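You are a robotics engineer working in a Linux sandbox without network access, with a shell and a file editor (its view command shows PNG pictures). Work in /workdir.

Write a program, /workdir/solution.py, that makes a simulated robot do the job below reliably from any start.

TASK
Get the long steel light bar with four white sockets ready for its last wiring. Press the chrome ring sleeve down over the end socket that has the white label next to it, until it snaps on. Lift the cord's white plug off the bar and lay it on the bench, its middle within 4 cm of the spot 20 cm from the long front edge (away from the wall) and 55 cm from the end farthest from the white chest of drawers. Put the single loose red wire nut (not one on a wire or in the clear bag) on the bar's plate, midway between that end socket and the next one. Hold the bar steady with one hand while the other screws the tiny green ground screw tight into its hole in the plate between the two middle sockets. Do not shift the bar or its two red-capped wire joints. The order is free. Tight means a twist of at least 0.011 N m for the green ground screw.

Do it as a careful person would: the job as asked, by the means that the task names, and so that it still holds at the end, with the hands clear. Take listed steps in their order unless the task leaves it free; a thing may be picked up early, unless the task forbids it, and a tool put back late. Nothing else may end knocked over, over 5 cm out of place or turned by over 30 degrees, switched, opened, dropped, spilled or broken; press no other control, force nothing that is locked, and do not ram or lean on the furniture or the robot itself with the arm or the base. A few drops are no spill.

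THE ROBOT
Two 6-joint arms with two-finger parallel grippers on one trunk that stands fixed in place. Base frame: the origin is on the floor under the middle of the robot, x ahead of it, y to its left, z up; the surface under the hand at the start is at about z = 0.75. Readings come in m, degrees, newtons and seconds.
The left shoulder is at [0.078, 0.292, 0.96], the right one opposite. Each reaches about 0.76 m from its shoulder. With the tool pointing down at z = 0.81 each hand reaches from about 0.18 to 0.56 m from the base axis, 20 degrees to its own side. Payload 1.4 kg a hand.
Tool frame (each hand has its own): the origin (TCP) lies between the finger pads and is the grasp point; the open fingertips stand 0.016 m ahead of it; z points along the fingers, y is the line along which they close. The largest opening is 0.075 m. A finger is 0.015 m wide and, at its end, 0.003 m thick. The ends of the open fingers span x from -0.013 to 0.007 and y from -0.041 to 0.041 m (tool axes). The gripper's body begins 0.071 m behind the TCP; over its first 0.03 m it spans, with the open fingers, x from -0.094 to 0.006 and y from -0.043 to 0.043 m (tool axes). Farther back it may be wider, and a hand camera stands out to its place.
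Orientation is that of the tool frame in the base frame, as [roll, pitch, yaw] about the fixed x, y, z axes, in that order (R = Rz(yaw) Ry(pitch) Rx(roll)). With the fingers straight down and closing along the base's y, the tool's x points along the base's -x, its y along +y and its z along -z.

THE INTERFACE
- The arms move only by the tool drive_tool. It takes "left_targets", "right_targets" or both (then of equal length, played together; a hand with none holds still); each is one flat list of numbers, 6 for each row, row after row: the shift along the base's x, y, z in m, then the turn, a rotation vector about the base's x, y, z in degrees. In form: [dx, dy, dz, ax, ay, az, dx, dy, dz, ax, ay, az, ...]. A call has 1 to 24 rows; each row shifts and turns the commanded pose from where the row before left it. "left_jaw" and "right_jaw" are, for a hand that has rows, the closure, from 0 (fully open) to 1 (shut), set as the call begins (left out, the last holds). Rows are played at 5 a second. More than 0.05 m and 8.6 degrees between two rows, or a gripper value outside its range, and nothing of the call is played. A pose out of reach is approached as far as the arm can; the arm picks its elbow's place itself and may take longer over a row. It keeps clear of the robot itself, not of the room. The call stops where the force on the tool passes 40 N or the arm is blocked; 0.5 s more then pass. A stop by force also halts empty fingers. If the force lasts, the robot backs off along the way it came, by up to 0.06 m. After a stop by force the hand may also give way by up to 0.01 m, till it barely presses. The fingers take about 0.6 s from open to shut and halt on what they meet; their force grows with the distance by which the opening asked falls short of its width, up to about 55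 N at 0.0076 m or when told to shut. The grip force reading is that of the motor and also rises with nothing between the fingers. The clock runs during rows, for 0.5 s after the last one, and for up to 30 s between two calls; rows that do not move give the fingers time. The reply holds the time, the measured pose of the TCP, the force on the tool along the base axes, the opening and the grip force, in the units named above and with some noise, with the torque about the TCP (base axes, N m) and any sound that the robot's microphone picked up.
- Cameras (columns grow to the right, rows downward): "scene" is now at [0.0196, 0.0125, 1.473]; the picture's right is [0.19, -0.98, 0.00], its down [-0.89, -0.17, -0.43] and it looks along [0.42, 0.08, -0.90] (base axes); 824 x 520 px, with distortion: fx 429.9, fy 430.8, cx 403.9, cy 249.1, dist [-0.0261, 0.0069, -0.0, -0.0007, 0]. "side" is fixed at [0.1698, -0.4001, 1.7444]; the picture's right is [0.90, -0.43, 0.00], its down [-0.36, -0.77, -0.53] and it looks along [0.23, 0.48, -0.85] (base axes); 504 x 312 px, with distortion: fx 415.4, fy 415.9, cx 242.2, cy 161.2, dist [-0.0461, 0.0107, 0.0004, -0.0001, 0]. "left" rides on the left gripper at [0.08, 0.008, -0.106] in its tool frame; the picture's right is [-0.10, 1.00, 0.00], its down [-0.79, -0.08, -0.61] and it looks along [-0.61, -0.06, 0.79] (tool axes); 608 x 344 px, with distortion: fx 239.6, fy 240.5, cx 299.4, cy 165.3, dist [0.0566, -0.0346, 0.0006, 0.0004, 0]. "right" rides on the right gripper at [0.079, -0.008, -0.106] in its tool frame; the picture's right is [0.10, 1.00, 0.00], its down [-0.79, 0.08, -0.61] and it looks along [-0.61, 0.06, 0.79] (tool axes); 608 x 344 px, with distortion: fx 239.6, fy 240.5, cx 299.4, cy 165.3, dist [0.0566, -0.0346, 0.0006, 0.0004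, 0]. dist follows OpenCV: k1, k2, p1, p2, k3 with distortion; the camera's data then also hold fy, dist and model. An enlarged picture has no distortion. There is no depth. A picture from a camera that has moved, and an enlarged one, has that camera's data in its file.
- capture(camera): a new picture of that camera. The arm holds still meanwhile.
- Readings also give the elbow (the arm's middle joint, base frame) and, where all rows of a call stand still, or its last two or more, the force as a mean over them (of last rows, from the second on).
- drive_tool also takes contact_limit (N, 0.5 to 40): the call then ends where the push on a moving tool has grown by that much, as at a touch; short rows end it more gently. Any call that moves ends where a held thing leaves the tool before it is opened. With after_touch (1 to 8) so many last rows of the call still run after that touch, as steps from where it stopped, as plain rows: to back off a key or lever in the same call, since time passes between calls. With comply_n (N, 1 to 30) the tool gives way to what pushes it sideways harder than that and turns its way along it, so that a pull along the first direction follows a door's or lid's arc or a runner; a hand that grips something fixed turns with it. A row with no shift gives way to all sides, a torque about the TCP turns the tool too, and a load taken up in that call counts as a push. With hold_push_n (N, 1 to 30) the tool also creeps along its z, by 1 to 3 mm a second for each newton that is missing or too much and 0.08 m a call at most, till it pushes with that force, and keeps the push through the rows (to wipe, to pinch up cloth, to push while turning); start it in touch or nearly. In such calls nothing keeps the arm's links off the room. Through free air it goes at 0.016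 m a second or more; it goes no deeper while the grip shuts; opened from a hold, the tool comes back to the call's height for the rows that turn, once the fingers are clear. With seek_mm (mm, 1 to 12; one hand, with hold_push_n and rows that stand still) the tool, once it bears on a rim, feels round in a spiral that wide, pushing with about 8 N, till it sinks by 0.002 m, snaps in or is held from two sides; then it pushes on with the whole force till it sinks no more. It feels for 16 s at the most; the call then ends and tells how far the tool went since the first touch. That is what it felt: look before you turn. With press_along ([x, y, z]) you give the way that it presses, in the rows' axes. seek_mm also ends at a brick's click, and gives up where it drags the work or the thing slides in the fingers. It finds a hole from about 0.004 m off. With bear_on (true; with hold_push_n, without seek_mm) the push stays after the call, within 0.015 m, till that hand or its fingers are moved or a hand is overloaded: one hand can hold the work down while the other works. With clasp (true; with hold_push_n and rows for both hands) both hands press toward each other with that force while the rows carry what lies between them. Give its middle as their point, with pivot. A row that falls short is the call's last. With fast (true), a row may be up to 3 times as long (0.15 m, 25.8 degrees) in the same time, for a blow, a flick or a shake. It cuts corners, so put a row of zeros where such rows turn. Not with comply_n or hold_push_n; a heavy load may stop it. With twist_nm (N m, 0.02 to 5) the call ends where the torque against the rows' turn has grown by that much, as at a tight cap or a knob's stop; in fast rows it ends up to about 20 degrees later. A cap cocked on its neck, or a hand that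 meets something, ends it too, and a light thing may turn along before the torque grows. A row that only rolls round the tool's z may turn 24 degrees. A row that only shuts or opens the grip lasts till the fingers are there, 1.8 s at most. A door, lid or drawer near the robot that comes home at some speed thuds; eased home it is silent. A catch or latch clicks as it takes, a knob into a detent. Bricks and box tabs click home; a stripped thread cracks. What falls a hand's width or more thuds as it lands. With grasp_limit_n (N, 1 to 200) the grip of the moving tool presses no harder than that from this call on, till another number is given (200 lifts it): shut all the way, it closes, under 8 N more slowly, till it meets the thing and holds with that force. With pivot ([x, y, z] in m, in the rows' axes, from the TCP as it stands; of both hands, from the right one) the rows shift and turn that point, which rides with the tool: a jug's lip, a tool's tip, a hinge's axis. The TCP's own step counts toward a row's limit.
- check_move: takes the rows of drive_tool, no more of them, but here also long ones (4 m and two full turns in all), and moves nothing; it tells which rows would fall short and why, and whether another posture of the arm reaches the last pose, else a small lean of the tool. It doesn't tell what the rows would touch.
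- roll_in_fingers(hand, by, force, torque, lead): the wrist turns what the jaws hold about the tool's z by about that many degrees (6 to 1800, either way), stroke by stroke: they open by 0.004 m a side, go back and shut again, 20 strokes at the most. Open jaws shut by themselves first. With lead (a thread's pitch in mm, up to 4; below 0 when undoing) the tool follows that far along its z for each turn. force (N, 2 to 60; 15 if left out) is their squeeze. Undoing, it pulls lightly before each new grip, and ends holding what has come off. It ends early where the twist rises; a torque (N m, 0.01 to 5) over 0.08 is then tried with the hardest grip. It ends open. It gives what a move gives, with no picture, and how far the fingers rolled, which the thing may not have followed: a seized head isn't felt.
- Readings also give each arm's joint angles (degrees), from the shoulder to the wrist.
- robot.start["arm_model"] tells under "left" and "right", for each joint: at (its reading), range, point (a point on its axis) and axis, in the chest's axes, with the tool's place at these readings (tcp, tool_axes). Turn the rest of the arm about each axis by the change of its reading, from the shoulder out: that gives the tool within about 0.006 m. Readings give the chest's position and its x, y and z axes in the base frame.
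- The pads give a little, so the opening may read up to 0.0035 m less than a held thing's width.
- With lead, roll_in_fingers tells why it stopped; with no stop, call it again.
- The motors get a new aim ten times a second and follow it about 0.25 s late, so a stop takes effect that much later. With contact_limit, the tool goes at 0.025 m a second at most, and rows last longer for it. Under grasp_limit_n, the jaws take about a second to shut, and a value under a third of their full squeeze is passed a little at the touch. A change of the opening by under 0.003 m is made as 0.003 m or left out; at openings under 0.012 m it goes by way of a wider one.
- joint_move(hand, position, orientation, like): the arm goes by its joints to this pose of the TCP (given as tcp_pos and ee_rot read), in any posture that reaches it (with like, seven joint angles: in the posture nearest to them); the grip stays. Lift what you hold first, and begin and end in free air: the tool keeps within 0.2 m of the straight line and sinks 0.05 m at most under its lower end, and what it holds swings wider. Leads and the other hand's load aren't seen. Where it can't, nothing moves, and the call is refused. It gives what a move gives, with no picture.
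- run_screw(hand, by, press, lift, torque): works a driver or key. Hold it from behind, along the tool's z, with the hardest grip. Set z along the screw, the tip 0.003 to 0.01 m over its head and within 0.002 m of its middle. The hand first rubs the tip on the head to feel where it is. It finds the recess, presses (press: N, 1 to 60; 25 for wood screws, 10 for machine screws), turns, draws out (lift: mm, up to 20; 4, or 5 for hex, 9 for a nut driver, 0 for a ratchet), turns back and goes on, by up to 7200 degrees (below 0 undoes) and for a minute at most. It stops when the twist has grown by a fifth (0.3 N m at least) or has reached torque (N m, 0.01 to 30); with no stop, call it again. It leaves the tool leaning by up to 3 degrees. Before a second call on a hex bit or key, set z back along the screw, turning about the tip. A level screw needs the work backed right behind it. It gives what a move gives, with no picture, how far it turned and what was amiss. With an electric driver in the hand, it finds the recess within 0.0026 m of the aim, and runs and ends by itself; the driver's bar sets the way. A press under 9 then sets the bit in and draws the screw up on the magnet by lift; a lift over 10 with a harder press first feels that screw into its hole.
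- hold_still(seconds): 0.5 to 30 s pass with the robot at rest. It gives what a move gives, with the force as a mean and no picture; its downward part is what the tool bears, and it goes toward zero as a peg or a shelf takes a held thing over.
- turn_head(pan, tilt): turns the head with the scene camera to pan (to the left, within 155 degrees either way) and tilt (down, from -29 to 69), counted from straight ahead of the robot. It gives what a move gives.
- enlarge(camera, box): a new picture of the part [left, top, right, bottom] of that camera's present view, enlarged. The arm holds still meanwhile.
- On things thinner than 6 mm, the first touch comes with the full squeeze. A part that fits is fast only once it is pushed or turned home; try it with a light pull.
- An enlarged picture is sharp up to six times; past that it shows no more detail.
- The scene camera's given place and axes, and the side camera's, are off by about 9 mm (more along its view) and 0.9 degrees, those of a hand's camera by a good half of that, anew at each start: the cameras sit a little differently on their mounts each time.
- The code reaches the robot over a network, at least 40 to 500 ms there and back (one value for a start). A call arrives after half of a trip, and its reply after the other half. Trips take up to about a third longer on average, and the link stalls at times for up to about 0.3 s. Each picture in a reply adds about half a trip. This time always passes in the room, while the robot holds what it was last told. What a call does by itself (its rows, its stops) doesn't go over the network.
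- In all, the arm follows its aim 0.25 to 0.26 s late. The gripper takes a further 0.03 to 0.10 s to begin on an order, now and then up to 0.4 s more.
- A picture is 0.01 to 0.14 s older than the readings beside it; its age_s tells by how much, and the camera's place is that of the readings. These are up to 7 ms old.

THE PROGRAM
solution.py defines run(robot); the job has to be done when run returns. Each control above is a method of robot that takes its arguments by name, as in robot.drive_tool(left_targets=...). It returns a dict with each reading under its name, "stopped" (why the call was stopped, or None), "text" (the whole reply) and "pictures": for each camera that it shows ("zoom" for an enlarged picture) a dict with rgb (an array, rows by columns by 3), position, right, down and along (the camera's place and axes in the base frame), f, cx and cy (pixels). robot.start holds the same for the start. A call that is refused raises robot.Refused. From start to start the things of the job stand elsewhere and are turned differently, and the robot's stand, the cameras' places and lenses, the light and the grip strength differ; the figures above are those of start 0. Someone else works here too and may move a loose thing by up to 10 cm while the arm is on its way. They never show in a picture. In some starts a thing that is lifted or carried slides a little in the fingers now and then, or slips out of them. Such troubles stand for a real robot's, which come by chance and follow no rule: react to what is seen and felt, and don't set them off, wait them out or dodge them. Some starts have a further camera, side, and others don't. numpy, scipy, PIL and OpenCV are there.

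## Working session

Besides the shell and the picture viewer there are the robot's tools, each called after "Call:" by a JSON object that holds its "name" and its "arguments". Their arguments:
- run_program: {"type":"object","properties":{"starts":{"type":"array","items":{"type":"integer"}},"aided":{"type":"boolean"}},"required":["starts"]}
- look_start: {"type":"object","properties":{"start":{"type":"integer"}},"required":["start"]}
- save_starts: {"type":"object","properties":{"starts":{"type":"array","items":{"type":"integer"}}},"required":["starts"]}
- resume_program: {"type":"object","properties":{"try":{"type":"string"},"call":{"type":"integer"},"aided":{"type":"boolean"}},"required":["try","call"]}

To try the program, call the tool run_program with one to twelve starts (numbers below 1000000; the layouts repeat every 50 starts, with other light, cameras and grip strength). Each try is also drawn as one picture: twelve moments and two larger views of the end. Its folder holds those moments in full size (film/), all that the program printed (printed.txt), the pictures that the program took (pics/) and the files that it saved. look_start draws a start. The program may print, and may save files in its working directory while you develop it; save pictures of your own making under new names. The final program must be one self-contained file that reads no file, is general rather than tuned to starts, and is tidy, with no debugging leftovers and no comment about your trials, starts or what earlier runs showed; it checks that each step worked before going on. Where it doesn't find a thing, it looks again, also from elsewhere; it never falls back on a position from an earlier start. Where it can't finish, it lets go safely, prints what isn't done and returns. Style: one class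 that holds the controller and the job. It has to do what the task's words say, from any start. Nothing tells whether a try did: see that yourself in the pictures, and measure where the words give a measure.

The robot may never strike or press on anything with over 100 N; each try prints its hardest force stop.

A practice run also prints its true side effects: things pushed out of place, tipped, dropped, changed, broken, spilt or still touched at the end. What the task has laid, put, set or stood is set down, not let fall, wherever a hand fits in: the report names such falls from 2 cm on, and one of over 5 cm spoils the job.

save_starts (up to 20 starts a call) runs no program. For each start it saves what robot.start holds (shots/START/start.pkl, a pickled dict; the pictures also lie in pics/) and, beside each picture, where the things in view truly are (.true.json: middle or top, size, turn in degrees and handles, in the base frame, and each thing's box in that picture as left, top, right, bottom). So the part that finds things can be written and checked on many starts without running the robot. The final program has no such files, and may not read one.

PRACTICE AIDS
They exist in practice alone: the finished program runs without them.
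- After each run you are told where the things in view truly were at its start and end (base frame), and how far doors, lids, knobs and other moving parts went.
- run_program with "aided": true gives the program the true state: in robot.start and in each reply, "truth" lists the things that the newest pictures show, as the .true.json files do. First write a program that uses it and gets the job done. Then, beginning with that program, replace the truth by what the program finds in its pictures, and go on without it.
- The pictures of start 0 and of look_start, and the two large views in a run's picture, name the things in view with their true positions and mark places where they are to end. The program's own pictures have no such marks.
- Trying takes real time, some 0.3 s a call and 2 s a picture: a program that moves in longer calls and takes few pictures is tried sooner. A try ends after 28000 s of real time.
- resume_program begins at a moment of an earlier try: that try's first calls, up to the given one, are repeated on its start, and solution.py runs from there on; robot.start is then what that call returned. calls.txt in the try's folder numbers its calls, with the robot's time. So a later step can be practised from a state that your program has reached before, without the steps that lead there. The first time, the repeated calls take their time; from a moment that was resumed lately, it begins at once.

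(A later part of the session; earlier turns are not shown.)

```bash
cd /workdir; sed -n 1,520p job.py
```

```text
"""Gets the light bar ready for its last wiring: ground screw, chrome sleeve, plug and wire nut."""
from types import SimpleNamespace as Record

import cv2
import numpy as np
from scipy.spatial.transform import Rotation

MM = 0.001
UP = np.array([0.0, 0.0, 1.0])
STILL = np.zeros(6)

# The bench, and the plug's spot on it. The chest of drawers stands at its right end.
BENCH = 0.75
CLEAR = BENCH + 0.115
SPOT_FROM_FRONT = 0.20
SPOT_FROM_LEFT_END = 0.55

# The bar, in its own frame: x along it toward the label, z up from the bench.
SOCKETS = np.array([-217.5, -72.5, 72.5, 217.5]) * MM
SOCKET_TOP = 40.5 * MM
PLATE = 1.5 * MM
GROUND_HOLE = np.array([-23.4 * MM, -12.6 * MM, PLATE])
LABEL = np.array([179 * MM, -27.65 * MM, PLATE])
FLANGE = np.array([185 * MM, -52.2 * MM, PLATE])
NUT_SPOT = np.array([SOCKETS[2:].mean(), -3 * MM, PLATE])
SLEEVE_SEAT = np.array([SOCKETS[3], 0, 21 * MM])
PAST_THE_LEADS = -27 * MM
STROKE = (108, 46)  # The hand's yaws on the bar between which the fingers clear the socket and the leads.

# The small parts.
SCREW_HEIGHT = 6 * MM
SLEEVE_RADIUS = 25 * MM
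SLEEVE_HEIGHT = 22 * MM
NUT_RADIUS = 7 * MM
NUT_HEIGHT = 24 * MM
PLUG_MIDDLE = 8.5 * MM

# The gripper, in the tool's frame.
TIP = 16 * MM
PAD_FRONT = 5.5 * MM
OPEN = 75 * MM
PAD_CORNERS = np.array([[PAD_FRONT, side * OPEN / 2, TIP] for side in (-1, 1)])
JOINTS = [0, 1, 3, 4, 5, 6]


class Failed(Exception):
    """A step can't be finished."""


class Slipped(Failed):
    """A thing isn't in the fingers where it should be."""


# ---------------------------------------------------------------- geometry

def rigid(place=(0, 0, 0), turn=np.eye(3)):
    pose = np.eye(4)
    pose[:3, :3], pose[:3, 3] = turn, place
    return pose


def spin(vector):
    return Rotation.from_rotvec(vector).as_matrix()


def about_z(degrees):
    return spin(np.radians(degrees) * UP)


def rotvec(turn):
    return Rotation.from_matrix(turn).as_rotvec()


def put(pose, points):
    return np.asarray(points, float) @ pose[:3, :3].T + pose[:3, 3]


def heading(vector):
    return np.degrees(np.arctan2(vector[1], vector[0]))


def level(degrees):
    return about_z(degrees)[:, 0]


def wrap(degrees, period=360):
    return (degrees + period / 2) % period - period / 2


def size(vector):
    return float(np.linalg.norm(vector))


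def motion(twist, pivot):
    """The rigid motion that turns about the pivot by twist[3:] and shifts by twist[:3]."""
    turn = spin(twist[3:])
    return rigid(pivot - turn @ pivot + twist[:3], turn)


def tool_at(tip, yaw, lean=0.0, toward=None):
    """The tool's pose with its fingertips at tip, its camera looking to yaw and its fingers leaning."""
    axis = np.cross(level(yaw if toward is None else toward), UP)
    turn = spin(np.radians(lean) * axis) @ about_z(yaw) @ np.diag([-1.0, 1.0, -1.0])
    return rigid(np.asarray(tip) - TIP * turn[:, 2], turn)


def tip_of(pose):
    return put(pose, TIP * UP)


def yaw_of(pose):
    return heading(-pose[:3, 0])


def forward(arm, angles):
    """The tool's pose at these joint angles, and how it shifts and turns with each of them."""
    pose, points, axes = np.eye(4), [], []
    for point, axis, angle in zip(arm.points, arm.axes, angles - arm.zero):
        points.append(put(pose, point))
        axes.append(pose[:3, :3] @ axis)
        pose = pose @ motion(np.r_[0, 0, 0, angle * axis], point)
    pose = pose @ arm.home
    return pose, np.vstack([np.cross(axes, pose[:3, 3] - points).T, np.transpose(axes)])


def difference(goal, pose):
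    return np.r_[goal[:3, 3] - pose[:3, 3], rotvec(goal[:3, :3] @ pose[:3, :3].T)]


def inverse(arm, goal, angles):
    """The joint angles that come nearest to the goal, and by how much they miss it."""
    scale = np.array([1, 1, 1, 0.3, 0.3, 0.3])
    for _ in range(40):
        pose, jacobian = forward(arm, angles)
        miss, jacobian = scale * difference(goal, pose), scale[:, None] * jacobian
        if size(miss) < 1e-6:
            break
        step = np.linalg.solve(jacobian.T @ jacobian + 1e-6 * np.eye(6), jacobian.T @ miss)
        angles = np.clip(angles + step * min(1, 0.3 / np.abs(step).max()), *arm.limits.T)
    return angles, size(miss)


# ---------------------------------------------------------------- pictures

def make_view(picture):
    """A picture without distortion, with its camera's pose (x right, y down, z ahead)."""
    rgb, f, cx, cy = picture["rgb"], picture["f"], picture["cx"], picture["cy"]
    if "dist" in picture:
        lens = np.array([[f, 0, cx], [0, picture.get("fy", f), cy], [0, 0, 1]])
        ideal = np.array([[f, 0, cx], [0, f, cy], [0, 0, 1]])
        maps = cv2.initUndistortRectifyMap(lens, picture["dist"], None, ideal, rgb.shape[1::-1], cv2.CV_32FC1)
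        rgb = cv2.remap(rgb, *maps, cv2.INTER_CUBIC, borderMode=cv2.BORDER_REPLICATE)
    axes = Rotation.from_matrix(np.transpose([picture[k] for k in ("right", "down", "along")])).as_matrix()
    return Record(rgb=rgb, f=f, centre=np.array([cx, cy]), pose=rigid(picture["position"], axes),
                  hidden=np.zeros(rgb.shape[:2], bool))


def project(view, points):
    local = (np.asarray(points) - view.pose[:3, 3]) @ view.pose[:3, :3]
    return view.centre + view.f * local[..., :2] / np.maximum(local[..., 2:], 1e-3)


def rays(view, pixels):
    flat = (np.asarray(pixels, float) - view.centre) / view.f
    return np.concatenate([flat, np.ones_like(flat[..., :1])], -1) @ view.pose[:3, :3].T


def on_level(view, pixels, z):
    ray = rays(view, pixels)
    return view.pose[:3, 3] + ray * (z - view.pose[2, 3]) / np.minimum(ray[..., 2:], -1e-3)


def sample(image, pixels, method=cv2.INTER_LINEAR):
    pixels = pixels.astype(np.float32)
    return np.concatenate([cv2.remap(image, part, None, method)
                           for part in np.array_split(pixels, len(pixels) // 30000 + 1)])


def visible(view, pixels):
    inside = np.all((pixels > 2) & (pixels < np.array(view.hidden.shape[::-1]) - 3), -1)
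    column, row = np.where(inside[..., None], pixels, 0).round().astype(int).T
    return inside & ~view.hidden[row, column].T


def gradients(view):
    """The slope of the picture's brightness, or of its tint (if it has one) where that is steeper."""
    def slope_of(image):
        return np.dstack([cv2.Sobel(image, cv2.CV_32F, 1, 0), cv2.Sobel(image, cv2.CV_32F, 0, 1)]) / 8

    slope = slope_of(cv2.GaussianBlur(np.sqrt(view.rgb.astype(np.float32).mean(2) + 4), (0, 0), 0.8))
    if hasattr(view, "tint"):
        tint = slope_of(view.tint)
        slope = np.where(np.linalg.norm(tint, axis=2, keepdims=True) > np.linalg.norm(slope, axis=2, keepdims=True),
                         tint, slope)
    slope[view.hidden] = 0
    return slope


def doubled(vectors, floor=0.0):
    """Directions with their angle doubled, so that opposite ones agree; short ones fade out."""
    x, y = vectors[..., 0], vectors[..., 1]
    return np.stack([x * x - y * y, 2 * x * y], -1) / (x * x + y * y + floor ** 2 + 1e-12)[..., None]


# An outline is an array with a row for each edge point: its place, its tangent and its weight.

def circle(centre, radius, count, weight=1.0):
    angle = np.linspace(0, 2 * np.pi, count, endpoint=False) + 0.1
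    out = np.c_[np.cos(angle), np.sin(angle), 0 * angle]
    return np.c_[centre + radius * out, np.cross(UP, out), np.full(count, weight)]


def polyline(corners, spacing, weight=1.0):
    rows = []
    for a, b in zip(np.array(corners[:-1], float), np.array(corners[1:], float)):
        count = max(1, round(size(b - a) / spacing))
        rows += [np.r_[a + (b - a) * (k + 0.5) / count, (b - a) / size(b - a), weight] for k in range(count)]
    return np.array(rows)


def placed(outline, pose):
    return np.c_[put(pose, outline[:, :3]), outline[:, 3:6] @ pose[:3, :3].T, outline[:, 6]]


def facing(outline, centre, eye):
    """Which points of a circle lie on the side that is turned to the eye."""
    return ((outline[:, :2] - centre[:2]) * (eye[:2] - outline[:, :2])).sum(1) > 0


def wall_lines(foot, radius, heights, eye, weight):
    """The two outermost lines of an upright cylinder, as seen from the eye."""
    half = np.degrees(np.arccos(min(1, radius / size((eye - foot)[:2]))))
    return [polyline([foot + radius * level(heading(eye - foot) + side * half) + z * UP for z in heights], 5 * MM, weight)
            for side in (-1, 1)]


def bar_outline(pose, view):
    """The edges of the bar that the camera can see."""
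    eye, parts = put(np.linalg.inv(pose), view.pose[:3, 3]), []
    for x in SOCKETS:
        top = np.array([x, 0, SOCKET_TOP])
        far, near = circle(top, 17 * MM, 28, 1.5), circle(top, 16.45 * MM, 28)
        parts += [far[~facing(far, top, eye)], near[facing(near, top, eye)], circle(top, 14.75 * MM, 28, 1.5)]
        parts += wall_lines(top * [1, 1, 0], 17.05 * MM, (8 * MM, 38 * MM), eye, 1.5)
    parts += [circle(GROUND_HOLE, 1.95 * MM, 10), circle([-2.3 * MM, 1.7 * MM, PLATE], 1.45 * MM, 8, 0.7)]
    label = [LABEL + [x * 25.4 * MM, y * 14.25 * MM, 0] for x, y in ((-1, -1), (1, -1), (1, 1), (-1, 1), (-1, -1))]
    parts.append(polyline(label, 5 * MM, 1.5))
    for side in (-1, 1):
        foot = 0 if side * eye[1] > 52 * MM else PLATE
        for y, z, weight in ((52.2 * MM, 8.3 * MM, 0.9), (52 * MM, foot, 0.4)):
            parts.append(polyline([(x * MM, side * y, z) for x in (-241, 241)], 8 * MM, weight))
        parts.append(polyline([(side * 241 * MM, y * MM, PLATE) for y in (-45, 45)], 6.5 * MM))
        for x in (166, 169.7):
            parts.append(polyline([(side * x * MM, y * MM, PLATE) for y in (-8.5, 3.5)], 3 * MM))
    outline = np.vstack(parts)
    for x in SOCKETS:
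        sight, socket = eye - outline[:, :3], [x, 0] - outline[:, :2]
        nearest = np.clip((socket * sight[:, :2]).sum(1) / (sight[:, :2] ** 2).sum(1),
                          0, np.maximum((SOCKET_TOP - outline[:, 2]) / sight[:, 2], 0))
        clear = np.linalg.norm(socket - nearest[:, None] * sight[:, :2], axis=1) > 16.5 * MM
        outline = outline[clear | (outline[:, 2] > SOCKET_TOP - MM)]
    return placed(outline, pose)


def screw_outline(pose, view):
    """The edges of the screw's hexagon head and washer; the pose is that of the middle of its top."""
    eye = put(np.linalg.inv(pose), view.pose[:3, 3])
    corners = [4.456 * MM * level(angle) for angle in range(30, 400, 60)]
    foot = polyline([corner - 2.52 * MM * UP for corner in corners], 0.6 * MM, 0.5)
    washer = np.vstack([circle(-depth * MM * UP, 4.55 * MM, 40, 0.7) for depth in (2.52, 3.25)])
    turned_to_eye = (np.cross(foot[:, 3:6], UP) * (eye - foot[:, :3])).sum(1) > 0.2 * size(eye)
    return placed(np.vstack([polyline(corners, 0.6 * MM), foot[turned_to_eye],
                             washer[facing(washer, np.zeros(3), eye)]]), pose)


def sleeve_outline(pose, view):
    """The edges of the sleeve; the pose is that of the middle of its lower end."""
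    eye, foot = put(np.linalg.inv(pose), view.pose[:3, 3]), np.zeros(3)
    outside, lip = circle(foot, SLEEVE_RADIUS, 60), circle(1.5 * MM * UP, SLEEVE_RADIUS - 2.2 * MM, 60, 0.5)
    rim = [circle(SLEEVE_HEIGHT * UP, SLEEVE_RADIUS - wall, 70, weight) for wall, weight in ((0.8 * MM, 1), (0, 0.7))]
    return placed(np.vstack([*rim, outside[facing(outside, foot, eye)], lip[~facing(lip, foot, eye)]]), pose)


def plug_outline(pose, view):
    """The edges of the plug as it lies flat; the pose is that of its middle, with x toward the prongs."""
    eye, lines = put(np.linalg.inv(pose), view.pose[:3, 3]) / MM, []
    for back, front, half, top in ((-7.8, 7, 10.3, 6.3), (7, 9, 11.4, 7.2), (-24, -8.5, 7.8, 4.8)):
        lines.append([(back, half, top), (front, half, top), (front, -half, top), (back, -half, top)])
    lines.append([(-24, -7.8, 4.8), (-24, 7.8, 4.8)])
    lines += [[(x, -8.5, 5.6), (x, 8.5, 5.6)] for x in (-18.5, -15.2, -11.9)]
    prongs = [[(13, y, z), (24.5, y, z)] for y in (-6.35, 6.35) for z in (-3.2, 3.2) if z > 0 or abs(eye[1]) > 25]
    return placed(np.vstack([polyline(np.array(line) * MM, 1.5 * MM, 1 + (line in prongs))
                             for line in lines + prongs]), pose)


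def nut_hull(pose, view):
    """The pixels round the wire nut; the pose is that of its middle, with z toward its closed end."""
    rims = [circle(z * NUT_HEIGHT / 2 * UP, radius, 16)[:, :3] for z, radius in ((-1, NUT_RADIUS), (1, 4.6 * MM))]
    return cv2.convexHull(project(view, put(pose, np.vstack(rims))).astype(np.float32))[:, 0]


def seen_edges(view, outline):
    """Where the outline's points lie in the picture, their normals there and their pixels per metre."""
    pixels = project(view, outline[:, :3])
    along = project(view, outline[:, :3] + 1e-4 * outline[:, 3:6]) - pixels
    length = np.linalg.norm(along, axis=1) + 1e-9
    return pixels, along[:, ::-1] * [-1, 1] / length[:, None], length * 1e4


def moved_pixels(view, points, twists, pivot):
    """The points' pixels after each of these motions."""
    turns = (view.pose[:3, :3].T @ spin(twists[:, 3:])).astype(np.float32)
    origins = ((pivot + twists[:, :3] - view.pose[:3, 3]) @ view.pose[:3, :3]).astype(np.float32)
    local = (points - pivot).astype(np.float32) @ turns.transpose(0, 2, 1) + origins[:, None]
    return view.centre.astype(np.float32) + np.float32(view.f) * local[..., :2] / np.maximum(local[..., 2:], 1e-3)


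def search(view, slope, outline, pivot, spread, count, random):
    """Anneals a swarm of guesses, in units of the spread, toward the best match of edge directions."""
    pixels, normals, scale = seen_edges(view, outline)
    near = np.flatnonzero(np.all((pixels > -40) & (pixels < np.array(slope.shape[1::-1]) + 40), 1))
    guesses = random.normal(size=(count, spread.shape[1]))
    guesses[0] = 0
    if len(near) < 8:
        return guesses[0]
    wanted = doubled(normals) * (outline[:, 6] * np.sqrt(scale / np.median(scale[near])))[:, None]
    directions, jitter = doubled(slope, 0.15), 0.35 * (6000 / max(count, 6000)) ** 0.3
    for blur, keep, children in ((4, 400, 10), (3, 200, 12), (2.2, 120, 16), (1.6, 60, 24), (1.1, 30, 30),
                                 (0.8, 10, 60), (0.6, 1, 0)):
        used = random.permutation(near)[:max(120, 2000000 // len(guesses))]
        field = cv2.GaussianBlur(directions, (0, 0), blur)
        score = np.concatenate([
            np.einsum("npk,pk->n", sample(field, moved_pixels(view, outline[used, :3], part @ spread.T, pivot)),
                      wanted[used].astype(np.float32))
            for part in np.array_split(guesses, len(guesses) // 4000 + 1)])
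        best = guesses[np.argsort(0.004 * (guesses ** 2).sum(1) - score / max(score.max(), 1e-6))[:keep]]
        young = np.repeat(best, children, 0)
        apart = best[random.integers(keep, size=len(young))] - best[random.integers(keep, size=len(young))]
        young += (0.25 * apart * random.random((len(young), 1))
                  + jitter * random.normal(size=young.shape) * random.random((len(young), 1)))
        guesses, jitter = np.vstack([best, young]), jitter * 0.6
    return guesses[0]


def nearest_edges(view, slope, outline, reach):
    """The picture's edge next to each point of the outline, sought along its normal."""
    pixels, normals, _ = seen_edges(view, outline)
    steps = np.arange(-reach, reach + 0.01, 0.25)
    probes = sample(slope, pixels[:, None] + normals[:, None] * steps[:, None], cv2.INTER_CUBIC)
    across = np.abs((probes * normals[:, None]).sum(2))
    along = np.abs((probes * (normals[:, None, ::-1] * [1, -1])).sum(2))
    peak = (across > 2 * along) & (across > 0.05)
    peak[:, 1:-1] &= (across[:, 1:-1] >= across[:, :-2]) & (across[:, 1:-1] > across[:, 2:])
    peak[:, [0, -1]] = False
    strength = peak * np.sqrt(across) * np.exp(-0.5 * (steps / (0.7 * reach)) ** 2)
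    shown = visible(view, pixels)
    return pixels + normals * steps[strength.argmax(1), None], normals, shown & peak.any(1), shown


def fit(view, outline, pivot, spread, random, count=6000, slack=1.0):
    """Moves the outline onto the picture's edges. The spread's columns are the twists it may make.

    Gives the motion, its information matrix, the count of points that match and their share of those in view.
    """
    slope = gradients(view)
    guess = search(view, slope, outline, pivot, spread, count, random) if count else np.zeros(spread.shape[1])
    information, matched, shown = np.zeros((6, 6)), 0, np.zeros(1)
    for reach in (3, 2, 1.5, 1.5):
        edges, normals, found, shown = nearest_edges(
            view, slope, placed(outline, motion(spread @ guess, pivot)), reach * slack)
        if found.sum() < 6:
            break
        for _ in range(3):
            twists = spread @ guess + np.vstack([np.zeros(6), 1e-3 * np.eye(6)])
            gaps = ((moved_pixels(view, outline[found, :3], twists, pivot) - edges[found]) * normals[found]).sum(2)
            jacobian, gap = (gaps[1:] - gaps[0]).T / 1e-3, gaps[0]
            weight = outline[found, 6] / (1 + (gap / (0.5 * slack)) ** 2) / (0.7 * slack) ** 2
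            information = jacobian.T @ (jacobian * weight[:, None])
            guess = guess - np.linalg.solve(spread.T @ information @ spread + np.eye(len(guess)),
                                            spread.T @ jacobian.T @ (weight * gap) + guess)
        matched = int((np.abs(gap) < 0.7 * slack).sum())
    return Record(twist=spread @ guess, motion=motion(spread @ guess, pivot), information=information,
                  matched=matched, share=matched / max(1, shown.sum()))


def level_grid(middle, reach, step, z):
    """Points on a level plane; rows run along y and columns along x."""
    x, y = np.meshgrid(*(np.arange(m - r, m + r, step) for m, r in zip(middle, reach)))
    return np.dstack([x, y, np.full_like(x, z)])


def ring_response(view, grid, radii):
    """How well level circles of these radii round each grid point follow the picture's edges."""
    step = grid[0, 1, 0] - grid[0, 0, 0]
    pixels = project(view, grid)
    flat = Record(rgb=sample(view.rgb, pixels, cv2.INTER_CUBIC), hidden=~visible(view, pixels))
    directions = doubled(gradients(flat), 0.15)
    half = int(max(radii) / step) + 3
    offsets = np.dstack(np.meshgrid(*[np.arange(-half, half + 1.0)] * 2))
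    band = sum(np.exp(-0.5 * (np.linalg.norm(offsets, axis=2) - radius / step) ** 2) for radius in radii)
    kernel = (doubled(offsets) * (band / band.sum())[..., None]).astype(np.float32)
    return sum(cv2.filter2D(directions[..., k], -1, kernel[..., k]) for k in range(2))


def find_bar(view, random):
    """The bar's pose from four rings in a row; its label and holes tell which way round it lies."""
    step = 2 * MM
    grid = level_grid((0.5, 0), (0.4, 0.7), step, BENCH + SOCKET_TOP)
    rings = cv2.dilate(np.clip(ring_response(view, grid, [16 * MM]), 0, 0.5), np.ones((3, 3)))
    guesses = []
    for yaw in np.arange(0, 180, 1.0):
        total = sum(cv2.warpAffine(rings, np.c_[np.eye(2), -x / step * level(yaw)[:2]], rings.shape[::-1])
                    for x in SOCKETS)
        guesses.append((total.max(), yaw, grid[np.unravel_index(total.argmax(), total.shape)]))
    guesses.sort(key=lambda guess: -guess[0])
    best, tried = None, []
    for _, yaw, middle in guesses:
        if any(abs(wrap(yaw - other, 180)) < 6 and size(middle - place) < 0.03 for other, place in tried):
            continue
        tried.append((yaw, middle))
        poses = [rigid(middle - SOCKET_TOP * UP, about_z(yaw + way)) for way in (0, 180)]
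        result = best_fit(view, bar_outline, poses, np.diag([4, 4, 8, 15, 15, 15]) * MM, random, 2000, 1)
        if best is None or result.matched > best.matched:
            best = result
        if len(tried) == 3:
            break
    return best


def blobs(mask):
    """The connected parts of a mask, the largest first, each as an array of its pixels."""
    count, labels = cv2.connectedComponents(mask.astype(np.uint8))
    areas = np.bincount(labels.ravel())
    order = sorted(range(1, count), key=lambda k: -areas[k])[:40]
    return [np.argwhere(labels == k)[:, ::-1].astype(float) for k in order]


def tint(view, colour):
    """How far each pixel leans to red, yellow or green, beyond the picture's own cast."""
    r, g, b = np.moveaxis(cv2.GaussianBlur(view.rgb.astype(np.float32), (0, 0), 0.7 + view.f / 2000), 2, 0)
    more, less = {"red": (r, g), "yellow": (g, b), "green": (g, r)}[colour]
    lead = (more - less) / (more + less + 10)
    return (lead - np.median(lead)) * ~view.hidden


def flattened(view, image, grid):
    """The image as it falls on a level grid; zero where the camera doesn't see."""
    pixels = project(view, grid)
    return sample(image, pixels) * visible(view, pixels)


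def peaks(score, count, apart):
    """The indices of the highest points of a map that lie some way apart."""
    tops = np.argwhere(score >= cv2.dilate(score, np.ones((2 * apart + 1,) * 2)))
    return [tuple(top) for top in tops[np.argsort(-score[tuple(tops.T)])[:count]]]


def best_fit(view, outline_of, poses, spread, random, count, slack):
    """Fits a thing's outline from each of these poses and gives the fit that matches most."""
    best = None
    for pose in poses:
        result = fit(view, outline_of(pose, view), pose[:3, 3], spread, random, count, slack)
        if best is None or result.matched > best.matched:
            best, best.pose = result, result.motion @ pose
    return best


def find_sleeve(view, near, reach, random):
    """The sleeve's pose on the bench, or None."""
    grid = level_grid(near, (reach + 0.04,) * 2, 1.5 * MM, BENCH + SLEEVE_HEIGHT)
    rings = ring_response(view, grid, [SLEEVE_RADIUS - 0.4 * MM])
    poses = [rigid(grid[top] - SLEEVE_HEIGHT * UP) for top in peaks(rings, 3, 10)]
    best = best_fit(view, sleeve_outline, poses, np.diag([2, 2, 2, 10, 10, 0]) * MM, random, 2000, 1.5)
    return best.pose if best.matched > 70 and best.share > 0.55 else None


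def find_plug(view, near, reach, random):
    """The pose of the plug, found by its two brass prongs, or None."""
    yellow = tint(view, "yellow")
    grid = level_grid(near, (reach + 0.03,) * 2, MM, BENCH + PLUG_MIDDLE + 1.5 * MM)
    flat = flattened(view, np.clip(yellow, -0.02, 0.15), grid).astype(np.float32)
    offsets, yaws, scores = np.dstack(np.meshgrid(*[np.arange(-26.0, 27)] * 2)), np.arange(0, 360, 10), []
    for yaw in yaws:
        x, y = np.moveaxis(offsets @ about_z(yaw)[:2, :2], 2, 0)
        strips = [np.exp(-((y - at) / 1.5) ** 2) * (abs(x - 18) < 7) for at in (-6.35, 6.35, 0)]
        one, other, gap, body = (cv2.filter2D(flat, -1, strip / strip.sum())
                                 for strip in strips + [(abs(x + 2) < 8) & (abs(y) < 9)])
        scores.append(np.minimum(one, other) - 0.5 * gap - 0.5 * abs(body))
    scores = np.array(scores)
    poses = []
    for top in peaks(scores.max(0), 3, 8):
        yaw, middle = yaws[scores[(slice(None), *top)].argmax()], grid[top] - 1.5 * MM * UP
        poses += [rigid(middle, about_z(yaw)), rigid(middle + 35 * MM * level(yaw), about_z(yaw + 180))]
    view.tint = 10 * yellow
    best = best_fit(view, plug_outline, poses, np.diag([3, 3, 1, 40, 40, 130]) * MM, random, 3000, 1.5)
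    del view.tint
    return best.pose if scores.max() > 0.015 and best.matched > 45 and best.share > 0.4 else None


def find_cord(view, bar, along):
    """The point where the white cord passes this place along the bar, in front of the sockets, or None."""
    x, y = np.meshgrid(np.arange(-12, 13) * MM, np.arange(-55, -8, 0.5) * MM)
    bright, best = np.log(view.rgb.astype(np.float32).mean(2) + 4), (0.08, None)
    for slope in np.arange(-0.4, 0.41, 0.05):
        pixels = project(view, put(bar, np.dstack([along + x, y + slope * x, np.full_like(x, 4.5 * MM)])))
        across = np.median(sample(bright, pixels), axis=1)
        ridge = np.minimum(across[7:-15], across[15:-7]) - np.maximum(across[:-22], across[22:])
        ridge = np.convolve(ridge, np.ones(3) / 3, "same") * visible(view, pixels)[11:-11].all(1)
        if ridge.max() > best[0]:
            best = ridge.max(), put(bar, [along, y[11 + ridge.argmax(), 0], PLATE])
    return best[1]


def strongest_line(score, grid, headings):
    """The level line along which a map's score adds up highest: its normal, its offset and that sum."""
    lines = []
    for normal in map(level, headings):
        offsets = (grid @ normal).ravel()
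        sums = np.convolve(np.bincount(((offsets - offsets.min()) / (3 * MM)).astype(int), score.ravel()), [1, 2, 1], "same")
        lines.append((normal, offsets.min() + (sums.argmax() + 0.5) * 3 * MM, sums.max() / 4))
```

```bash
cd /workdir; sed -n 520,950p job.py
```

```text
        lines.append((normal, offsets.min() + (sums.argmax() + 0.5) * 3 * MM, sums.max() / 4))
    return max(lines, key=lambda line: line[2])


def find_spot(views):
    """The plug's spot, from the white band along the bench's front and from its left end, or None."""
    def brightness(grid, aside):
        flats = [flattened(view, view.rgb.astype(np.float32).mean(2) + 4, grid + aside) for view in views]
        return np.log(np.where(np.max(flats, 0) > 0, np.max(flats, 0), np.nan))

    grid = level_grid((0.15, 0), (0.15, 0.9), 3 * MM, BENCH)
    beside = np.maximum(*(brightness(grid, [side * 16 * MM, 0, 0]) for side in (-1, 1)))
    band = np.nan_to_num(np.clip(brightness(grid, 0) - beside - 0.1, 0, 0.4))
    inward, front, band_strength = strongest_line(band, grid, np.arange(-8, 8.1, 0.25))
    grid = level_grid((front + 0.5, 0.75), (0.18, 0.25), 3 * MM, BENCH)
    step = np.nan_to_num(np.clip(brightness(grid, [0, -4 * MM, 0]) - brightness(grid, [0, 4 * MM, 0]), 0, 0.8))
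    leftward, end, step_strength = strongest_line(step, grid, [heading(inward) + 90])
    if band_strength < 5 or step_strength < 10:
        return None
    return (front - 6 * MM + SPOT_FROM_FRONT) * inward + (end - SPOT_FROM_LEFT_END) * leftward + BENCH * UP


def find_nuts(view):
    """The poses of the red things that have a wire nut's size and shape, upright or lying, the likeliest first."""
    red, found = tint(view, "red"), []
    for patch in blobs(red > 0.2):
        left, top = np.maximum(patch.min(0).astype(int) - 20, 0)
        mask = np.zeros((np.ptp(patch, axis=0).astype(int) + 41)[::-1], np.uint8)
        cv2.fillConvexPoly(mask, cv2.convexHull((patch - [left, top]).astype(np.int32)), 1)
        aim = np.argwhere(mask).mean(0)[::-1] + [left, top]
        lying = [about_z(yaw) @ spin([0, np.radians(95), 0]) for yaw in range(0, 360, 15)]
        options = []
        for turn, z in [(np.eye(3), NUT_HEIGHT / 2)] + [(turn, NUT_RADIUS - MM) for turn in lying]:
            pose = rigid(on_level(view, aim, BENCH + z), turn)
            moments = cv2.moments(nut_hull(pose, view))
            shift = aim - np.array([moments["m10"], moments["m01"]]) / max(moments["m00"], 1e-6)
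            pose = rigid(on_level(view, aim + shift, BENCH + z), turn)
            model = cv2.fillConvexPoly(0 * mask, (16 * (nut_hull(pose, view) - [left, top])).astype(np.int32), 1, 8, 4)
            options.append(Record(pose=pose, upright=z > NUT_RADIUS, share=(model & mask).sum() / (model | mask).sum()))
        found.append(max(options, key=lambda option: option.share + 0.04 * option.upright))
    return sorted((nut for nut in found if nut.share > 0.5), key=lambda nut: -nut.share)


def find_screw(view, near, reach, _):
    """The rough pose of the top of the green screw, from the greenest speck of its size, or None."""
    green, best = tint(view, "green"), (0, None)
    blue = view.rgb[..., 2] > 1.15 * view.rgb[..., 1]
    for patch in blobs((green > 0.08) & ~blue):
        place = on_level(view, patch.mean(0), BENCH + 4.5 * MM)
        across = np.sqrt(len(patch)) * size(place - view.pose[:3, 3]) / view.f
        strength = sample(green, patch[None]).max()
        if 3 * MM < across < 13 * MM and size((place - near)[:2]) < reach and strength > best[0]:
            best = strength, rigid(place + 1.5 * MM * UP)
    return best[1]


def fit_screw(view, guess, turn, random):
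    """The pose of the top of the screw, about as far off as the guess, from a close picture, or None."""
    green = tint(view, "green")
    marks = np.argwhere((green > max(0.03, 0.3 * np.percentile(green, 99.5))) & ~view.hidden)[:, ::-1]
    if len(marks) < 30:
        return None
    view.tint = 30 * green
    ray = rays(view, np.median(marks, 0))
    ray /= size(ray)
    top = view.pose[:3, 3] + ray * size(guess - view.pose[:3, 3]) + 0.5 * MM * turn[:, 2]
    spread = np.diag([0.8 * MM, 0.8 * MM, 0.8 * MM, 0.01, 0.01, 0.2])
    spread[:3, :3] += 2 * MM * np.outer(ray, ray)
    poses = [rigid(top, turn @ about_z(yaw)) for yaw in (0, 20, 40)]
    best = best_fit(view, screw_outline, poses, spread, random, 4000, 1.3)
    return best.pose if best.share > 0.5 and best.matched > 25 else None


def pad_corner(view, guess, inward):
    """The pixel of a dark fingertip's inner corner in front of a plain, bright ground, or None."""
    grey = cv2.resize(view.rgb.astype(np.float32).mean(2), None, fx=3, fy=3, interpolation=cv2.INTER_CUBIC)
    column, row = np.meshgrid(np.arange(grey.shape[1]), np.arange(grey.shape[0]))
    window = (np.abs(column - 3 * guess[0]) < 0.33 * view.f) & (np.abs(row - 3 * guess[1]) < 0.33 * view.f)
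    dark, bright = np.percentile(grey[window], [1, 60])
    _, labels = cv2.connectedComponents(((grey < (dark + bright) / 2) & window).astype(np.uint8))
    foot = labels[row[window].max()]
    if bright < dark + 40 or not foot.any():
        return None
    finger = labels == np.bincount(foot[foot > 0]).argmax()
    corner = np.argmax(np.where(finger, 0.8 * inward * column - row, -np.inf))
    x, y = column.flat[corner], row.flat[corner]
    ground = (np.hypot(column - x, row - y) < 0.09 * view.f) & (row < y - 0.02 * view.f)
    if not ground.any() or grey[ground].min() < dark + 0.7 * (bright - dark):
        return None
    return (np.array([x, y]) + 0.5) / 3 - 0.5


def gripper_hulls(width):
    """Corner points of the two fingers and of the gripper's body."""
    finger = np.array([(6, 0, 16), (-8, 0, 16), (6, 4, 16), (-8, 4, 16), (-39, 0, -21), (-59, 0, -47),
                       (6, 9, -15), (6, 18, -32), (6, 24, -64), (6, 0, -64), (-59, 24, -64)]) * MM
    body = np.array([(x, y, z) for x in (-94, 6) for y in (-43, 43) for z in (-68, -80)]) * MM
    return [(finger + [0, width / 2, 0]) * [1, side, 1] for side in (-1, 1)] + [body]


class Job:
    def __init__(self, robot):
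        self.robot = robot
        self.now = dict(robot.start)
        self.random = np.random.default_rng(0)
        self.left, self.right = self.model_arm("left"), self.model_arm("right")
        self.bar = self.overview = self.head = self.spot = None
        self.other_nuts = []
        self.name_things()

    def name_things(self):
        """The loose things, each with the hand that takes it, its finder and its last known pose."""
        self.plug = Record(name="plug", arm=self.left, find=find_plug, zoom=2, pose=None)
        self.screw = Record(name="ground screw", arm=self.left, find=find_screw, zoom=2.5, pose=None)
        self.sleeve = Record(name="sleeve", arm=self.right, find=find_sleeve, zoom=2, pose=None)
        self.nut = Record(name="wire nut", arm=self.right, find=self.find_nut, zoom=2, pose=None)

    # ------------------------------------------------------------ the arms

    def model_arm(self, name):
        """An arm's kinematics and camera mount. Its errors are six joint offsets and a shift."""
        model = self.now["arm_model"][name]
        chest = rigid(self.now["chest position"], np.transpose(self.now["chest axes"]))
        axes = np.array(model["axis"])[JOINTS] @ chest[:3, :3].T
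        home = chest @ rigid(model["tcp"], np.transpose(model["tool_axes"]))
        home[:3, :3] = Rotation.from_matrix(home[:3, :3]).as_matrix()
        whole = make_view(self.now["pictures"][name])
        lens = np.linalg.inv(home) @ whole.pose
        zero = np.radians(model["at"])[JOINTS]
        return Record(name=name, points=put(chest, model["point"])[JOINTS], zero=zero, home=home,
                      axes=axes / np.linalg.norm(axes, axis=1, keepdims=True),
                      limits=np.radians(model["range"])[JOINTS], lens=lens, mount=lens, reading=home,
                      errors=np.zeros(9), seen_at=zero, whole=whole, holds=0.0, calibrated=False,
                      doubt=np.diag(np.r_[np.radians([1.2, 0.8, 0.8, 0.8, 0.8, 3.5]), [0.012, 0.012, 0.008]] ** 2))

    def call(self, control, **arguments):
        reply = getattr(self.robot, control)(**arguments)
        self.now.update(reply)
        for arm in (self.left, self.right):
            if arm.name + "_tcp_pos" in reply:
                turn = Rotation.from_euler("xyz", reply[arm.name + "_ee_rot"], degrees=True).as_matrix()
                arm.reading = rigid(reply[arm.name + "_tcp_pos"], turn)
        return reply

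    def read(self, arm, what):
        return np.array(self.now[f"{arm.name}_{what}"])

    def angles(self, arm):
        """The joint angles as they truly stand."""
        return inverse(arm, arm.reading, np.radians(self.read(arm, "joint angles"))[JOINTS])[0] + arm.errors[:6]

    def pose(self, arm):
        """The tool's true pose."""
        return rigid(arm.errors[6:]) @ forward(arm, self.angles(arm))[0]

    def tip(self, arm):
        return tip_of(self.pose(arm))

    def solve(self, arm, goal):
        """The true joint angles for a true pose, and by how much they miss it."""
        goal = rigid(-arm.errors[6:]) @ goal
        bearing = heading(goal[:3, 3] - arm.points[0])
        roll, sense = np.clip(wrap(heading(-goal[:3, 0]) - bearing), -110, 110), arm.axes[0, 2]
        return inverse(arm, goal, np.radians([sense * bearing, 45, 90, 45, 90, -sense * roll]))

    def reachable(self, arm, goal):
        angles, miss = self.solve(arm, goal)
        read = angles - arm.errors[:6]
        room = np.degrees(np.minimum(read - arm.limits[:, 0], arm.limits[:, 1] - read))
        return miss < 1e-4 and room.min() > 2 and room[2] > 16

    def as_read(self, arm, goal):
        """What the readings say when the tool truly stands at the goal."""
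        angles, _ = self.solve(arm, goal)
        return (forward(arm, angles - arm.errors[:6])[0] @ np.linalg.inv(forward(arm, angles)[0])
                @ rigid(-arm.errors[6:]) @ goal)

    def in_reach(self, arm, pose, height=0.0, least=0):
        """The pose raised by a height and leant about its fingertips, away from the shoulder, till it is in reach."""
        pose = rigid(height * UP) @ pose
        axis = np.cross(level(self.bearing(arm, tip_of(pose))), UP)
        for lean in np.radians(np.arange(least, 45)):
            goal = motion(np.r_[0, 0, 0, lean * axis], tip_of(pose)) @ pose
            if self.reachable(arm, goal):
                return goal
        raise Failed(f"the {arm.name} hand can't reach {np.round(tip_of(pose), 2)}")

    def least_lean(self, arm, places):
        """The least lean toward the camera's side with which all these fingertip places and yaws are in reach."""
        for lean in range(40):
            if all(self.reachable(arm, tool_at(tip, yaw, lean)) for tip, yaw in places):
                return lean + 1
        raise Failed(f"the {arm.name} hand can't reach {np.round(places[0][0], 2)}")

    def bearing(self, arm, point):
        return heading(point - arm.points[0])

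    def play(self, arm, rows, width=None, **options):
        """Plays rows of shifts and turns (m and radians), up to the first stop."""
        rows = np.reshape(rows, (-1, 6)) * [1, 1, 1, *[np.degrees(1)] * 3]
        if width is not None:
            options[arm.name + "_jaw"] = float(np.clip(1 - width / OPEN, 0, 1))
        for first in range(0, len(rows), 24):
            reply = self.call("drive_tool", **{arm.name + "_targets": rows[first:first + 24].ravel().tolist()}, **options)
            if reply["stopped"]:
                break
        if arm.holds and reply["stopped"]:
            self.call("hold_still", seconds=1)
        if self.read(arm, "width") < 0.55 * arm.holds:
            arm.holds = 0.0
            raise Slipped(f"the {arm.name} hand has lost its hold")
        return reply

    def move(self, arm, *goals, step=0.025, rest=1, **options):
        """Moves in straight lines through true poses."""
        rows, last = [], arm.reading
        for goal in goals:
            aim = self.as_read(arm, goal)
            way = difference(aim, last)
            count = int(np.ceil(max(size(way[:3]) / step, size(way[3:]) / min(0.12, 6 * step), 1)))
            rows, last = rows + [way / count] * count, aim
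        return self.play(arm, rows + [STILL] * rest, **options)

    def settle(self, arm, goal, aside=1.0 * MM, height=1.0 * MM, tries=14, **options):
        """Creeps up on a pose against the joints' friction; tells whether the fingertips got there."""
        for left in range(tries, -1, -1):
            miss, turn = tip_of(goal) - self.tip(arm), difference(goal, self.pose(arm))[3:]
            turn = turn * (size(turn) > np.radians(1.5))
            if size(miss[:2]) < aside and abs(miss[2]) < height and not turn.any():
                return True
            if left:
                count = int(np.clip(size(miss) / (2 * MM), 3, 10))
                self.play(arm, [0.6 * np.r_[miss, turn] / count] * count + [STILL], **options)
        return False

    def swing(self, arm, goal, **options):
        """Goes through free air by the joints, so that every pose on the way is in reach."""
        start, end = self.angles(arm), self.solve(arm, goal)[0]
        count = int(np.abs(end - start).max() / np.radians(4)) + 1
        poses = [forward(arm, start + (end - start) * k / count - arm.errors[:6])[0] for k in range(count + 1)]
        rows = []
        for before, after in zip(poses, poses[1:]):
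            way = difference(after, before)
            parts = int(max(size(way[:3]) / 0.04, size(way[3:]) / 0.14)) + 1
            rows += [way / parts] * parts
        return self.play(arm, rows + [STILL], **options)

    def overhead(self, arm, pose):
        """A pose above this one that clears all on the bench; the far wrist keeps back, away from the lamp."""
        tip = tip_of(pose)
        least = np.clip(150 * (size((tip - arm.points[0])[:2]) - 0.38), 0, 22)
        return self.in_reach(arm, tool_at(tip, yaw_of(pose)), max(0, CLEAR - tip[2]), least)

    def withdraw(self, arm, height=0.065):
        """Draws the fingers back along themselves to this height over the bench."""
        pose, rise = self.pose(arm), BENCH + height - self.tip(arm)[2]
        if rise > 0.01:
            self.move(arm, self.in_reach(arm, rigid(rise * pose[:3, 2] / pose[2, 2]) @ pose), step=0.01)

    def travel(self, arm, goal, width=None):
        """Takes an empty hand up, across and down to the goal."""
        if size((tip_of(goal) - self.tip(arm))[:2]) > 0.02 or abs(wrap(yaw_of(goal) - yaw_of(self.pose(arm)))) > 15:
            self.withdraw(arm)
            if self.tip(arm)[2] < CLEAR - 0.015:
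                self.swing(arm, self.overhead(arm, self.pose(arm)))
            if tip_of(goal)[2] < CLEAR - 0.015:
                self.swing(arm, self.overhead(arm, goal), width=width)
        self.swing(arm, goal, width=width)

    def park(self, arm, aside=0.44):
        """Takes a hand up and to its own side, out of the head's view of the work."""
        tip = np.array([0.3, aside * np.sign(arm.points[0, 1]), BENCH + 0.2])
        if size(tip - self.tip(arm)) > 0.04:
            self.travel(arm, self.in_reach(arm, tool_at(tip, self.bearing(arm, tip))))

    def lower(self, arm, point, target, pace, tolerance):
        """Steers a point that rides with the tool slowly down onto the target; tells whether it got there."""
        stalled, lowest = 0, np.inf
        for _ in range(60):
            miss = put(self.pose(arm), point) - target
            if miss[2] < 0:
                return True
            down = pace * (size(miss[:2]) < tolerance + 0.3 * miss[2])
            stalled, lowest = (0, miss[2]) if miss[2] < lowest - 0.5 * MM else (stalled + down, lowest)
            if stalled > 14 * MM:
                break
            self.play(arm, [np.r_[np.clip(-0.5 * miss[:2], -pace, pace), -down, 0, 0, 0] / 4] * 4 + [STILL])
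        return False

    def grip(self, arm, force, narrowest, widest):
        """Shuts the fingers on something of about the expected width."""
        self.play(arm, [STILL] * 7, 0, grasp_limit_n=force)
        width = float(self.read(arm, "width"))
        if not narrowest < width < widest:
            raise Slipped(f"the {arm.name} hand's grip has missed")
        arm.holds = width

    def release(self, arm, width):
        arm.holds = 0.0
        self.play(arm, [STILL] * 4, min(width, OPEN))

    def let_go(self, arm):
        """Sets down whatever the hand holds, opens it a little and draws it back."""
        try:
            if arm.holds and self.tip(arm)[2] > BENCH + 0.015:
                depth = self.tip(arm)[2] - BENCH - 3 * MM
                self.move(arm, rigid(-depth * UP) @ self.pose(arm), step=0.004, contact_limit=5)
        except Slipped:
            pass
        self.release(arm, float(self.read(arm, "width")) + 0.014)
        self.withdraw(arm)

    # ------------------------------------------------------------ the cameras

    def look(self, arm, at=None, zoom=1.0):
        """A picture from a hand, enlarged round a point if one is given."""
        if at is None:
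            view = make_view(self.robot.capture(camera=arm.name)["pictures"][arm.name])
        else:
            whole = arm.whole
            whole.pose = self.pose(arm) @ arm.mount
            view = self.enlarged(arm.name, whole, at, zoom)
        arm.reading = view.pose @ np.linalg.inv(arm.lens)
        view.pose = self.pose(arm) @ arm.mount
        hidden = np.zeros(view.hidden.shape, np.uint8)
        for hull in gripper_hulls(float(self.read(arm, "width"))):
            corners = cv2.convexHull(project(view, put(self.pose(arm), hull)).astype(np.int32))
            cv2.fillConvexPoly(hidden, corners, 1)
        view.hidden = cv2.dilate(hidden, np.ones((5, 5))) > 0
        return view

    def enlarged(self, camera, whole, at, zoom):
        frame = np.array(whole.rgb.shape[1::-1])
        corner = np.clip(project(whole, at) - frame / zoom / 2, 0, frame - frame / zoom)
        box = np.r_[corner, corner + frame / zoom].round().astype(int).tolist()
        return make_view(self.robot.enlarge(camera=camera, box=box)["pictures"]["zoom"])

    def plain_ground_poses(self, arm):
        """Poses over the bar from which the fingertips show against bright bench, the best first."""
        grey = self.overview.rgb.astype(np.float32).mean(2)
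        patch = np.array([(x, y) for x in np.arange(-14, 15, 2) for y in np.arange(-14, 15, 2)])
        eye, poses = Record(**vars(arm.whole)), []
        for x in np.arange(-0.2, 0.21, 0.025):
            tip = put(self.bar, [x, 0, 0.11])
            bearing = self.bearing(arm, tip)
            for lean in (15, 25):
                for yaw in (bearing, bearing / 2, 0):
                    pose = tool_at(tip - 0.02 * level(bearing), yaw, lean, bearing)
                    eye.pose = pose @ arm.mount
                    ground = on_level(eye, project(eye, put(pose, PAD_CORNERS))[:, None] + patch, BENCH)
                    shade = sample(grey, project(self.overview, ground))
                    if self.reachable(arm, pose):
                        poses.append((shade.min() / (shade.mean() + 20) - 0.002 * abs(bearing), pose))
        return [pose for _, pose in sorted(poses, key=lambda entry: -entry[0])]

    def calibrate(self, arm):
        """Finds where the camera truly sits from the open fingers' corners, and then where the hand is."""
        sights, tried = [None, None], []
        for pose in self.plain_ground_poses(arm):
            if any(size(difference(pose, other)[:3]) < 0.03 for other in tried) or len(tried) == 6:
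                continue
            tried.append(pose)
            self.travel(arm, pose, OPEN)
            view = self.look(arm, put(self.pose(arm), PAD_CORNERS.mean(0)), 2.6)
            view.pose = arm.lens
            for k, guess in enumerate(project(view, PAD_CORNERS)):
                pixel = pad_corner(view, guess, 1 - 2 * k)
                if pixel is not None:
                    sights[k] = rays(view, pixel) / size(rays(view, pixel))
            if any(sight is None for sight in sights):
                continue
            normal = np.cross(*sights) / size(np.cross(*sights))
            turn = spin(np.cross(normal, normal * [1, 0, 1]))
            across = [np.eye(3) - np.outer(turn @ sight, turn @ sight) for sight in sights]
            place = np.linalg.solve(sum(across), sum(a @ corner for a, corner in zip(across, PAD_CORNERS)))
            if abs(normal[1]) < 0.04 and size(place - arm.lens[:3, 3]) < 0.035:
                arm.mount = rigid(place, turn @ arm.lens[:3, :3])
                arm.calibrated = self.locate(arm).located
                if arm.calibrated:
                    return
        raise Failed(f"the {arm.name} hand's camera can't be calibrated")

    def locate(self, arm, view=None):
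        """Learns the arm's errors from how the bar lies in the hand's picture; gives the picture."""
        view = view or self.look(arm)
        angles, pose = self.angles(arm), self.pose(arm)
        travel = np.abs(angles - arm.errors[:6] - arm.seen_at)
        drift = np.r_[np.radians(0.1) + 0.012 * travel, np.full(3, 0.3 * MM + 0.002 * travel[:4].max())]
        doubt = arm.doubt + np.diag(drift ** 2)
        jacobian = np.c_[forward(arm, angles)[1], np.eye(6, 3)]
        spread = np.linalg.cholesky(jacobian @ doubt @ jacobian.T)
        outline = bar_outline(self.bar, view)
        for wider, count in ((1, 40000 if size(spread[:3]) > 0.012 else 6000), (2, 60000)):
            result = fit(view, outline, pose[:3, 3], wider * spread, self.random, count)
            if result.matched >= 50 and result.share > 0.5:
                break
        else:
            view.located = False
            return view
        truly = np.linalg.inv(result.motion) @ pose
        gain = doubt @ jacobian.T @ np.linalg.inv(jacobian @ doubt @ jacobian.T)
        for _ in range(3):
            arm.errors = arm.errors + gain @ difference(truly, self.pose(arm))
        arm.doubt = np.linalg.inv(np.linalg.inv(doubt) + 0.2 * jacobian.T @ result.information @ jacobian)
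        arm.seen_at = self.angles(arm) - arm.errors[:6]
        view.pose, view.located = self.pose(arm) @ arm.mount, True
        return view

    def head_view(self, at=None, zoom=1.0):
        """A picture from the head, set right by the bar, and enlarged round a point if one is given."""
        if at is None:
            view = make_view(self.robot.capture(camera="scene")["pictures"]["scene"])
        else:
            view = self.enlarged("scene", self.head, at, zoom)
        view.pose = self.head.pose
        return view

    # ------------------------------------------------------------ finding things

    def find_the_bar(self):
        """Finds the bar, which from then on is the frame for the head's camera and both hands."""
        for pan, tilt, aside in ((0, 62, 0.44), (0, 52, 0.5), (20, 58, 0.5), (-20, 58, 0.5)):
            for arm in (self.left, self.right):
                self.park(arm, aside)
            self.call("turn_head", pan=pan, tilt=tilt)
            self.head = make_view(self.robot.capture(camera="scene")["pictures"]["scene"])
            rough = find_bar(self.head, self.random).pose
            self.overview = self.enlarged("scene", self.head, rough[:3, 3], 2.2)
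            poses = [rough @ rigid(turn=about_z(way)) for way in (0, 180)]
            best = best_fit(self.overview, bar_outline, poses, np.diag([2, 2, 5, 15, 15, 8]) * MM, self.random, 6000, 1)
            if best.matched > 300 and best.share > 0.55:
```

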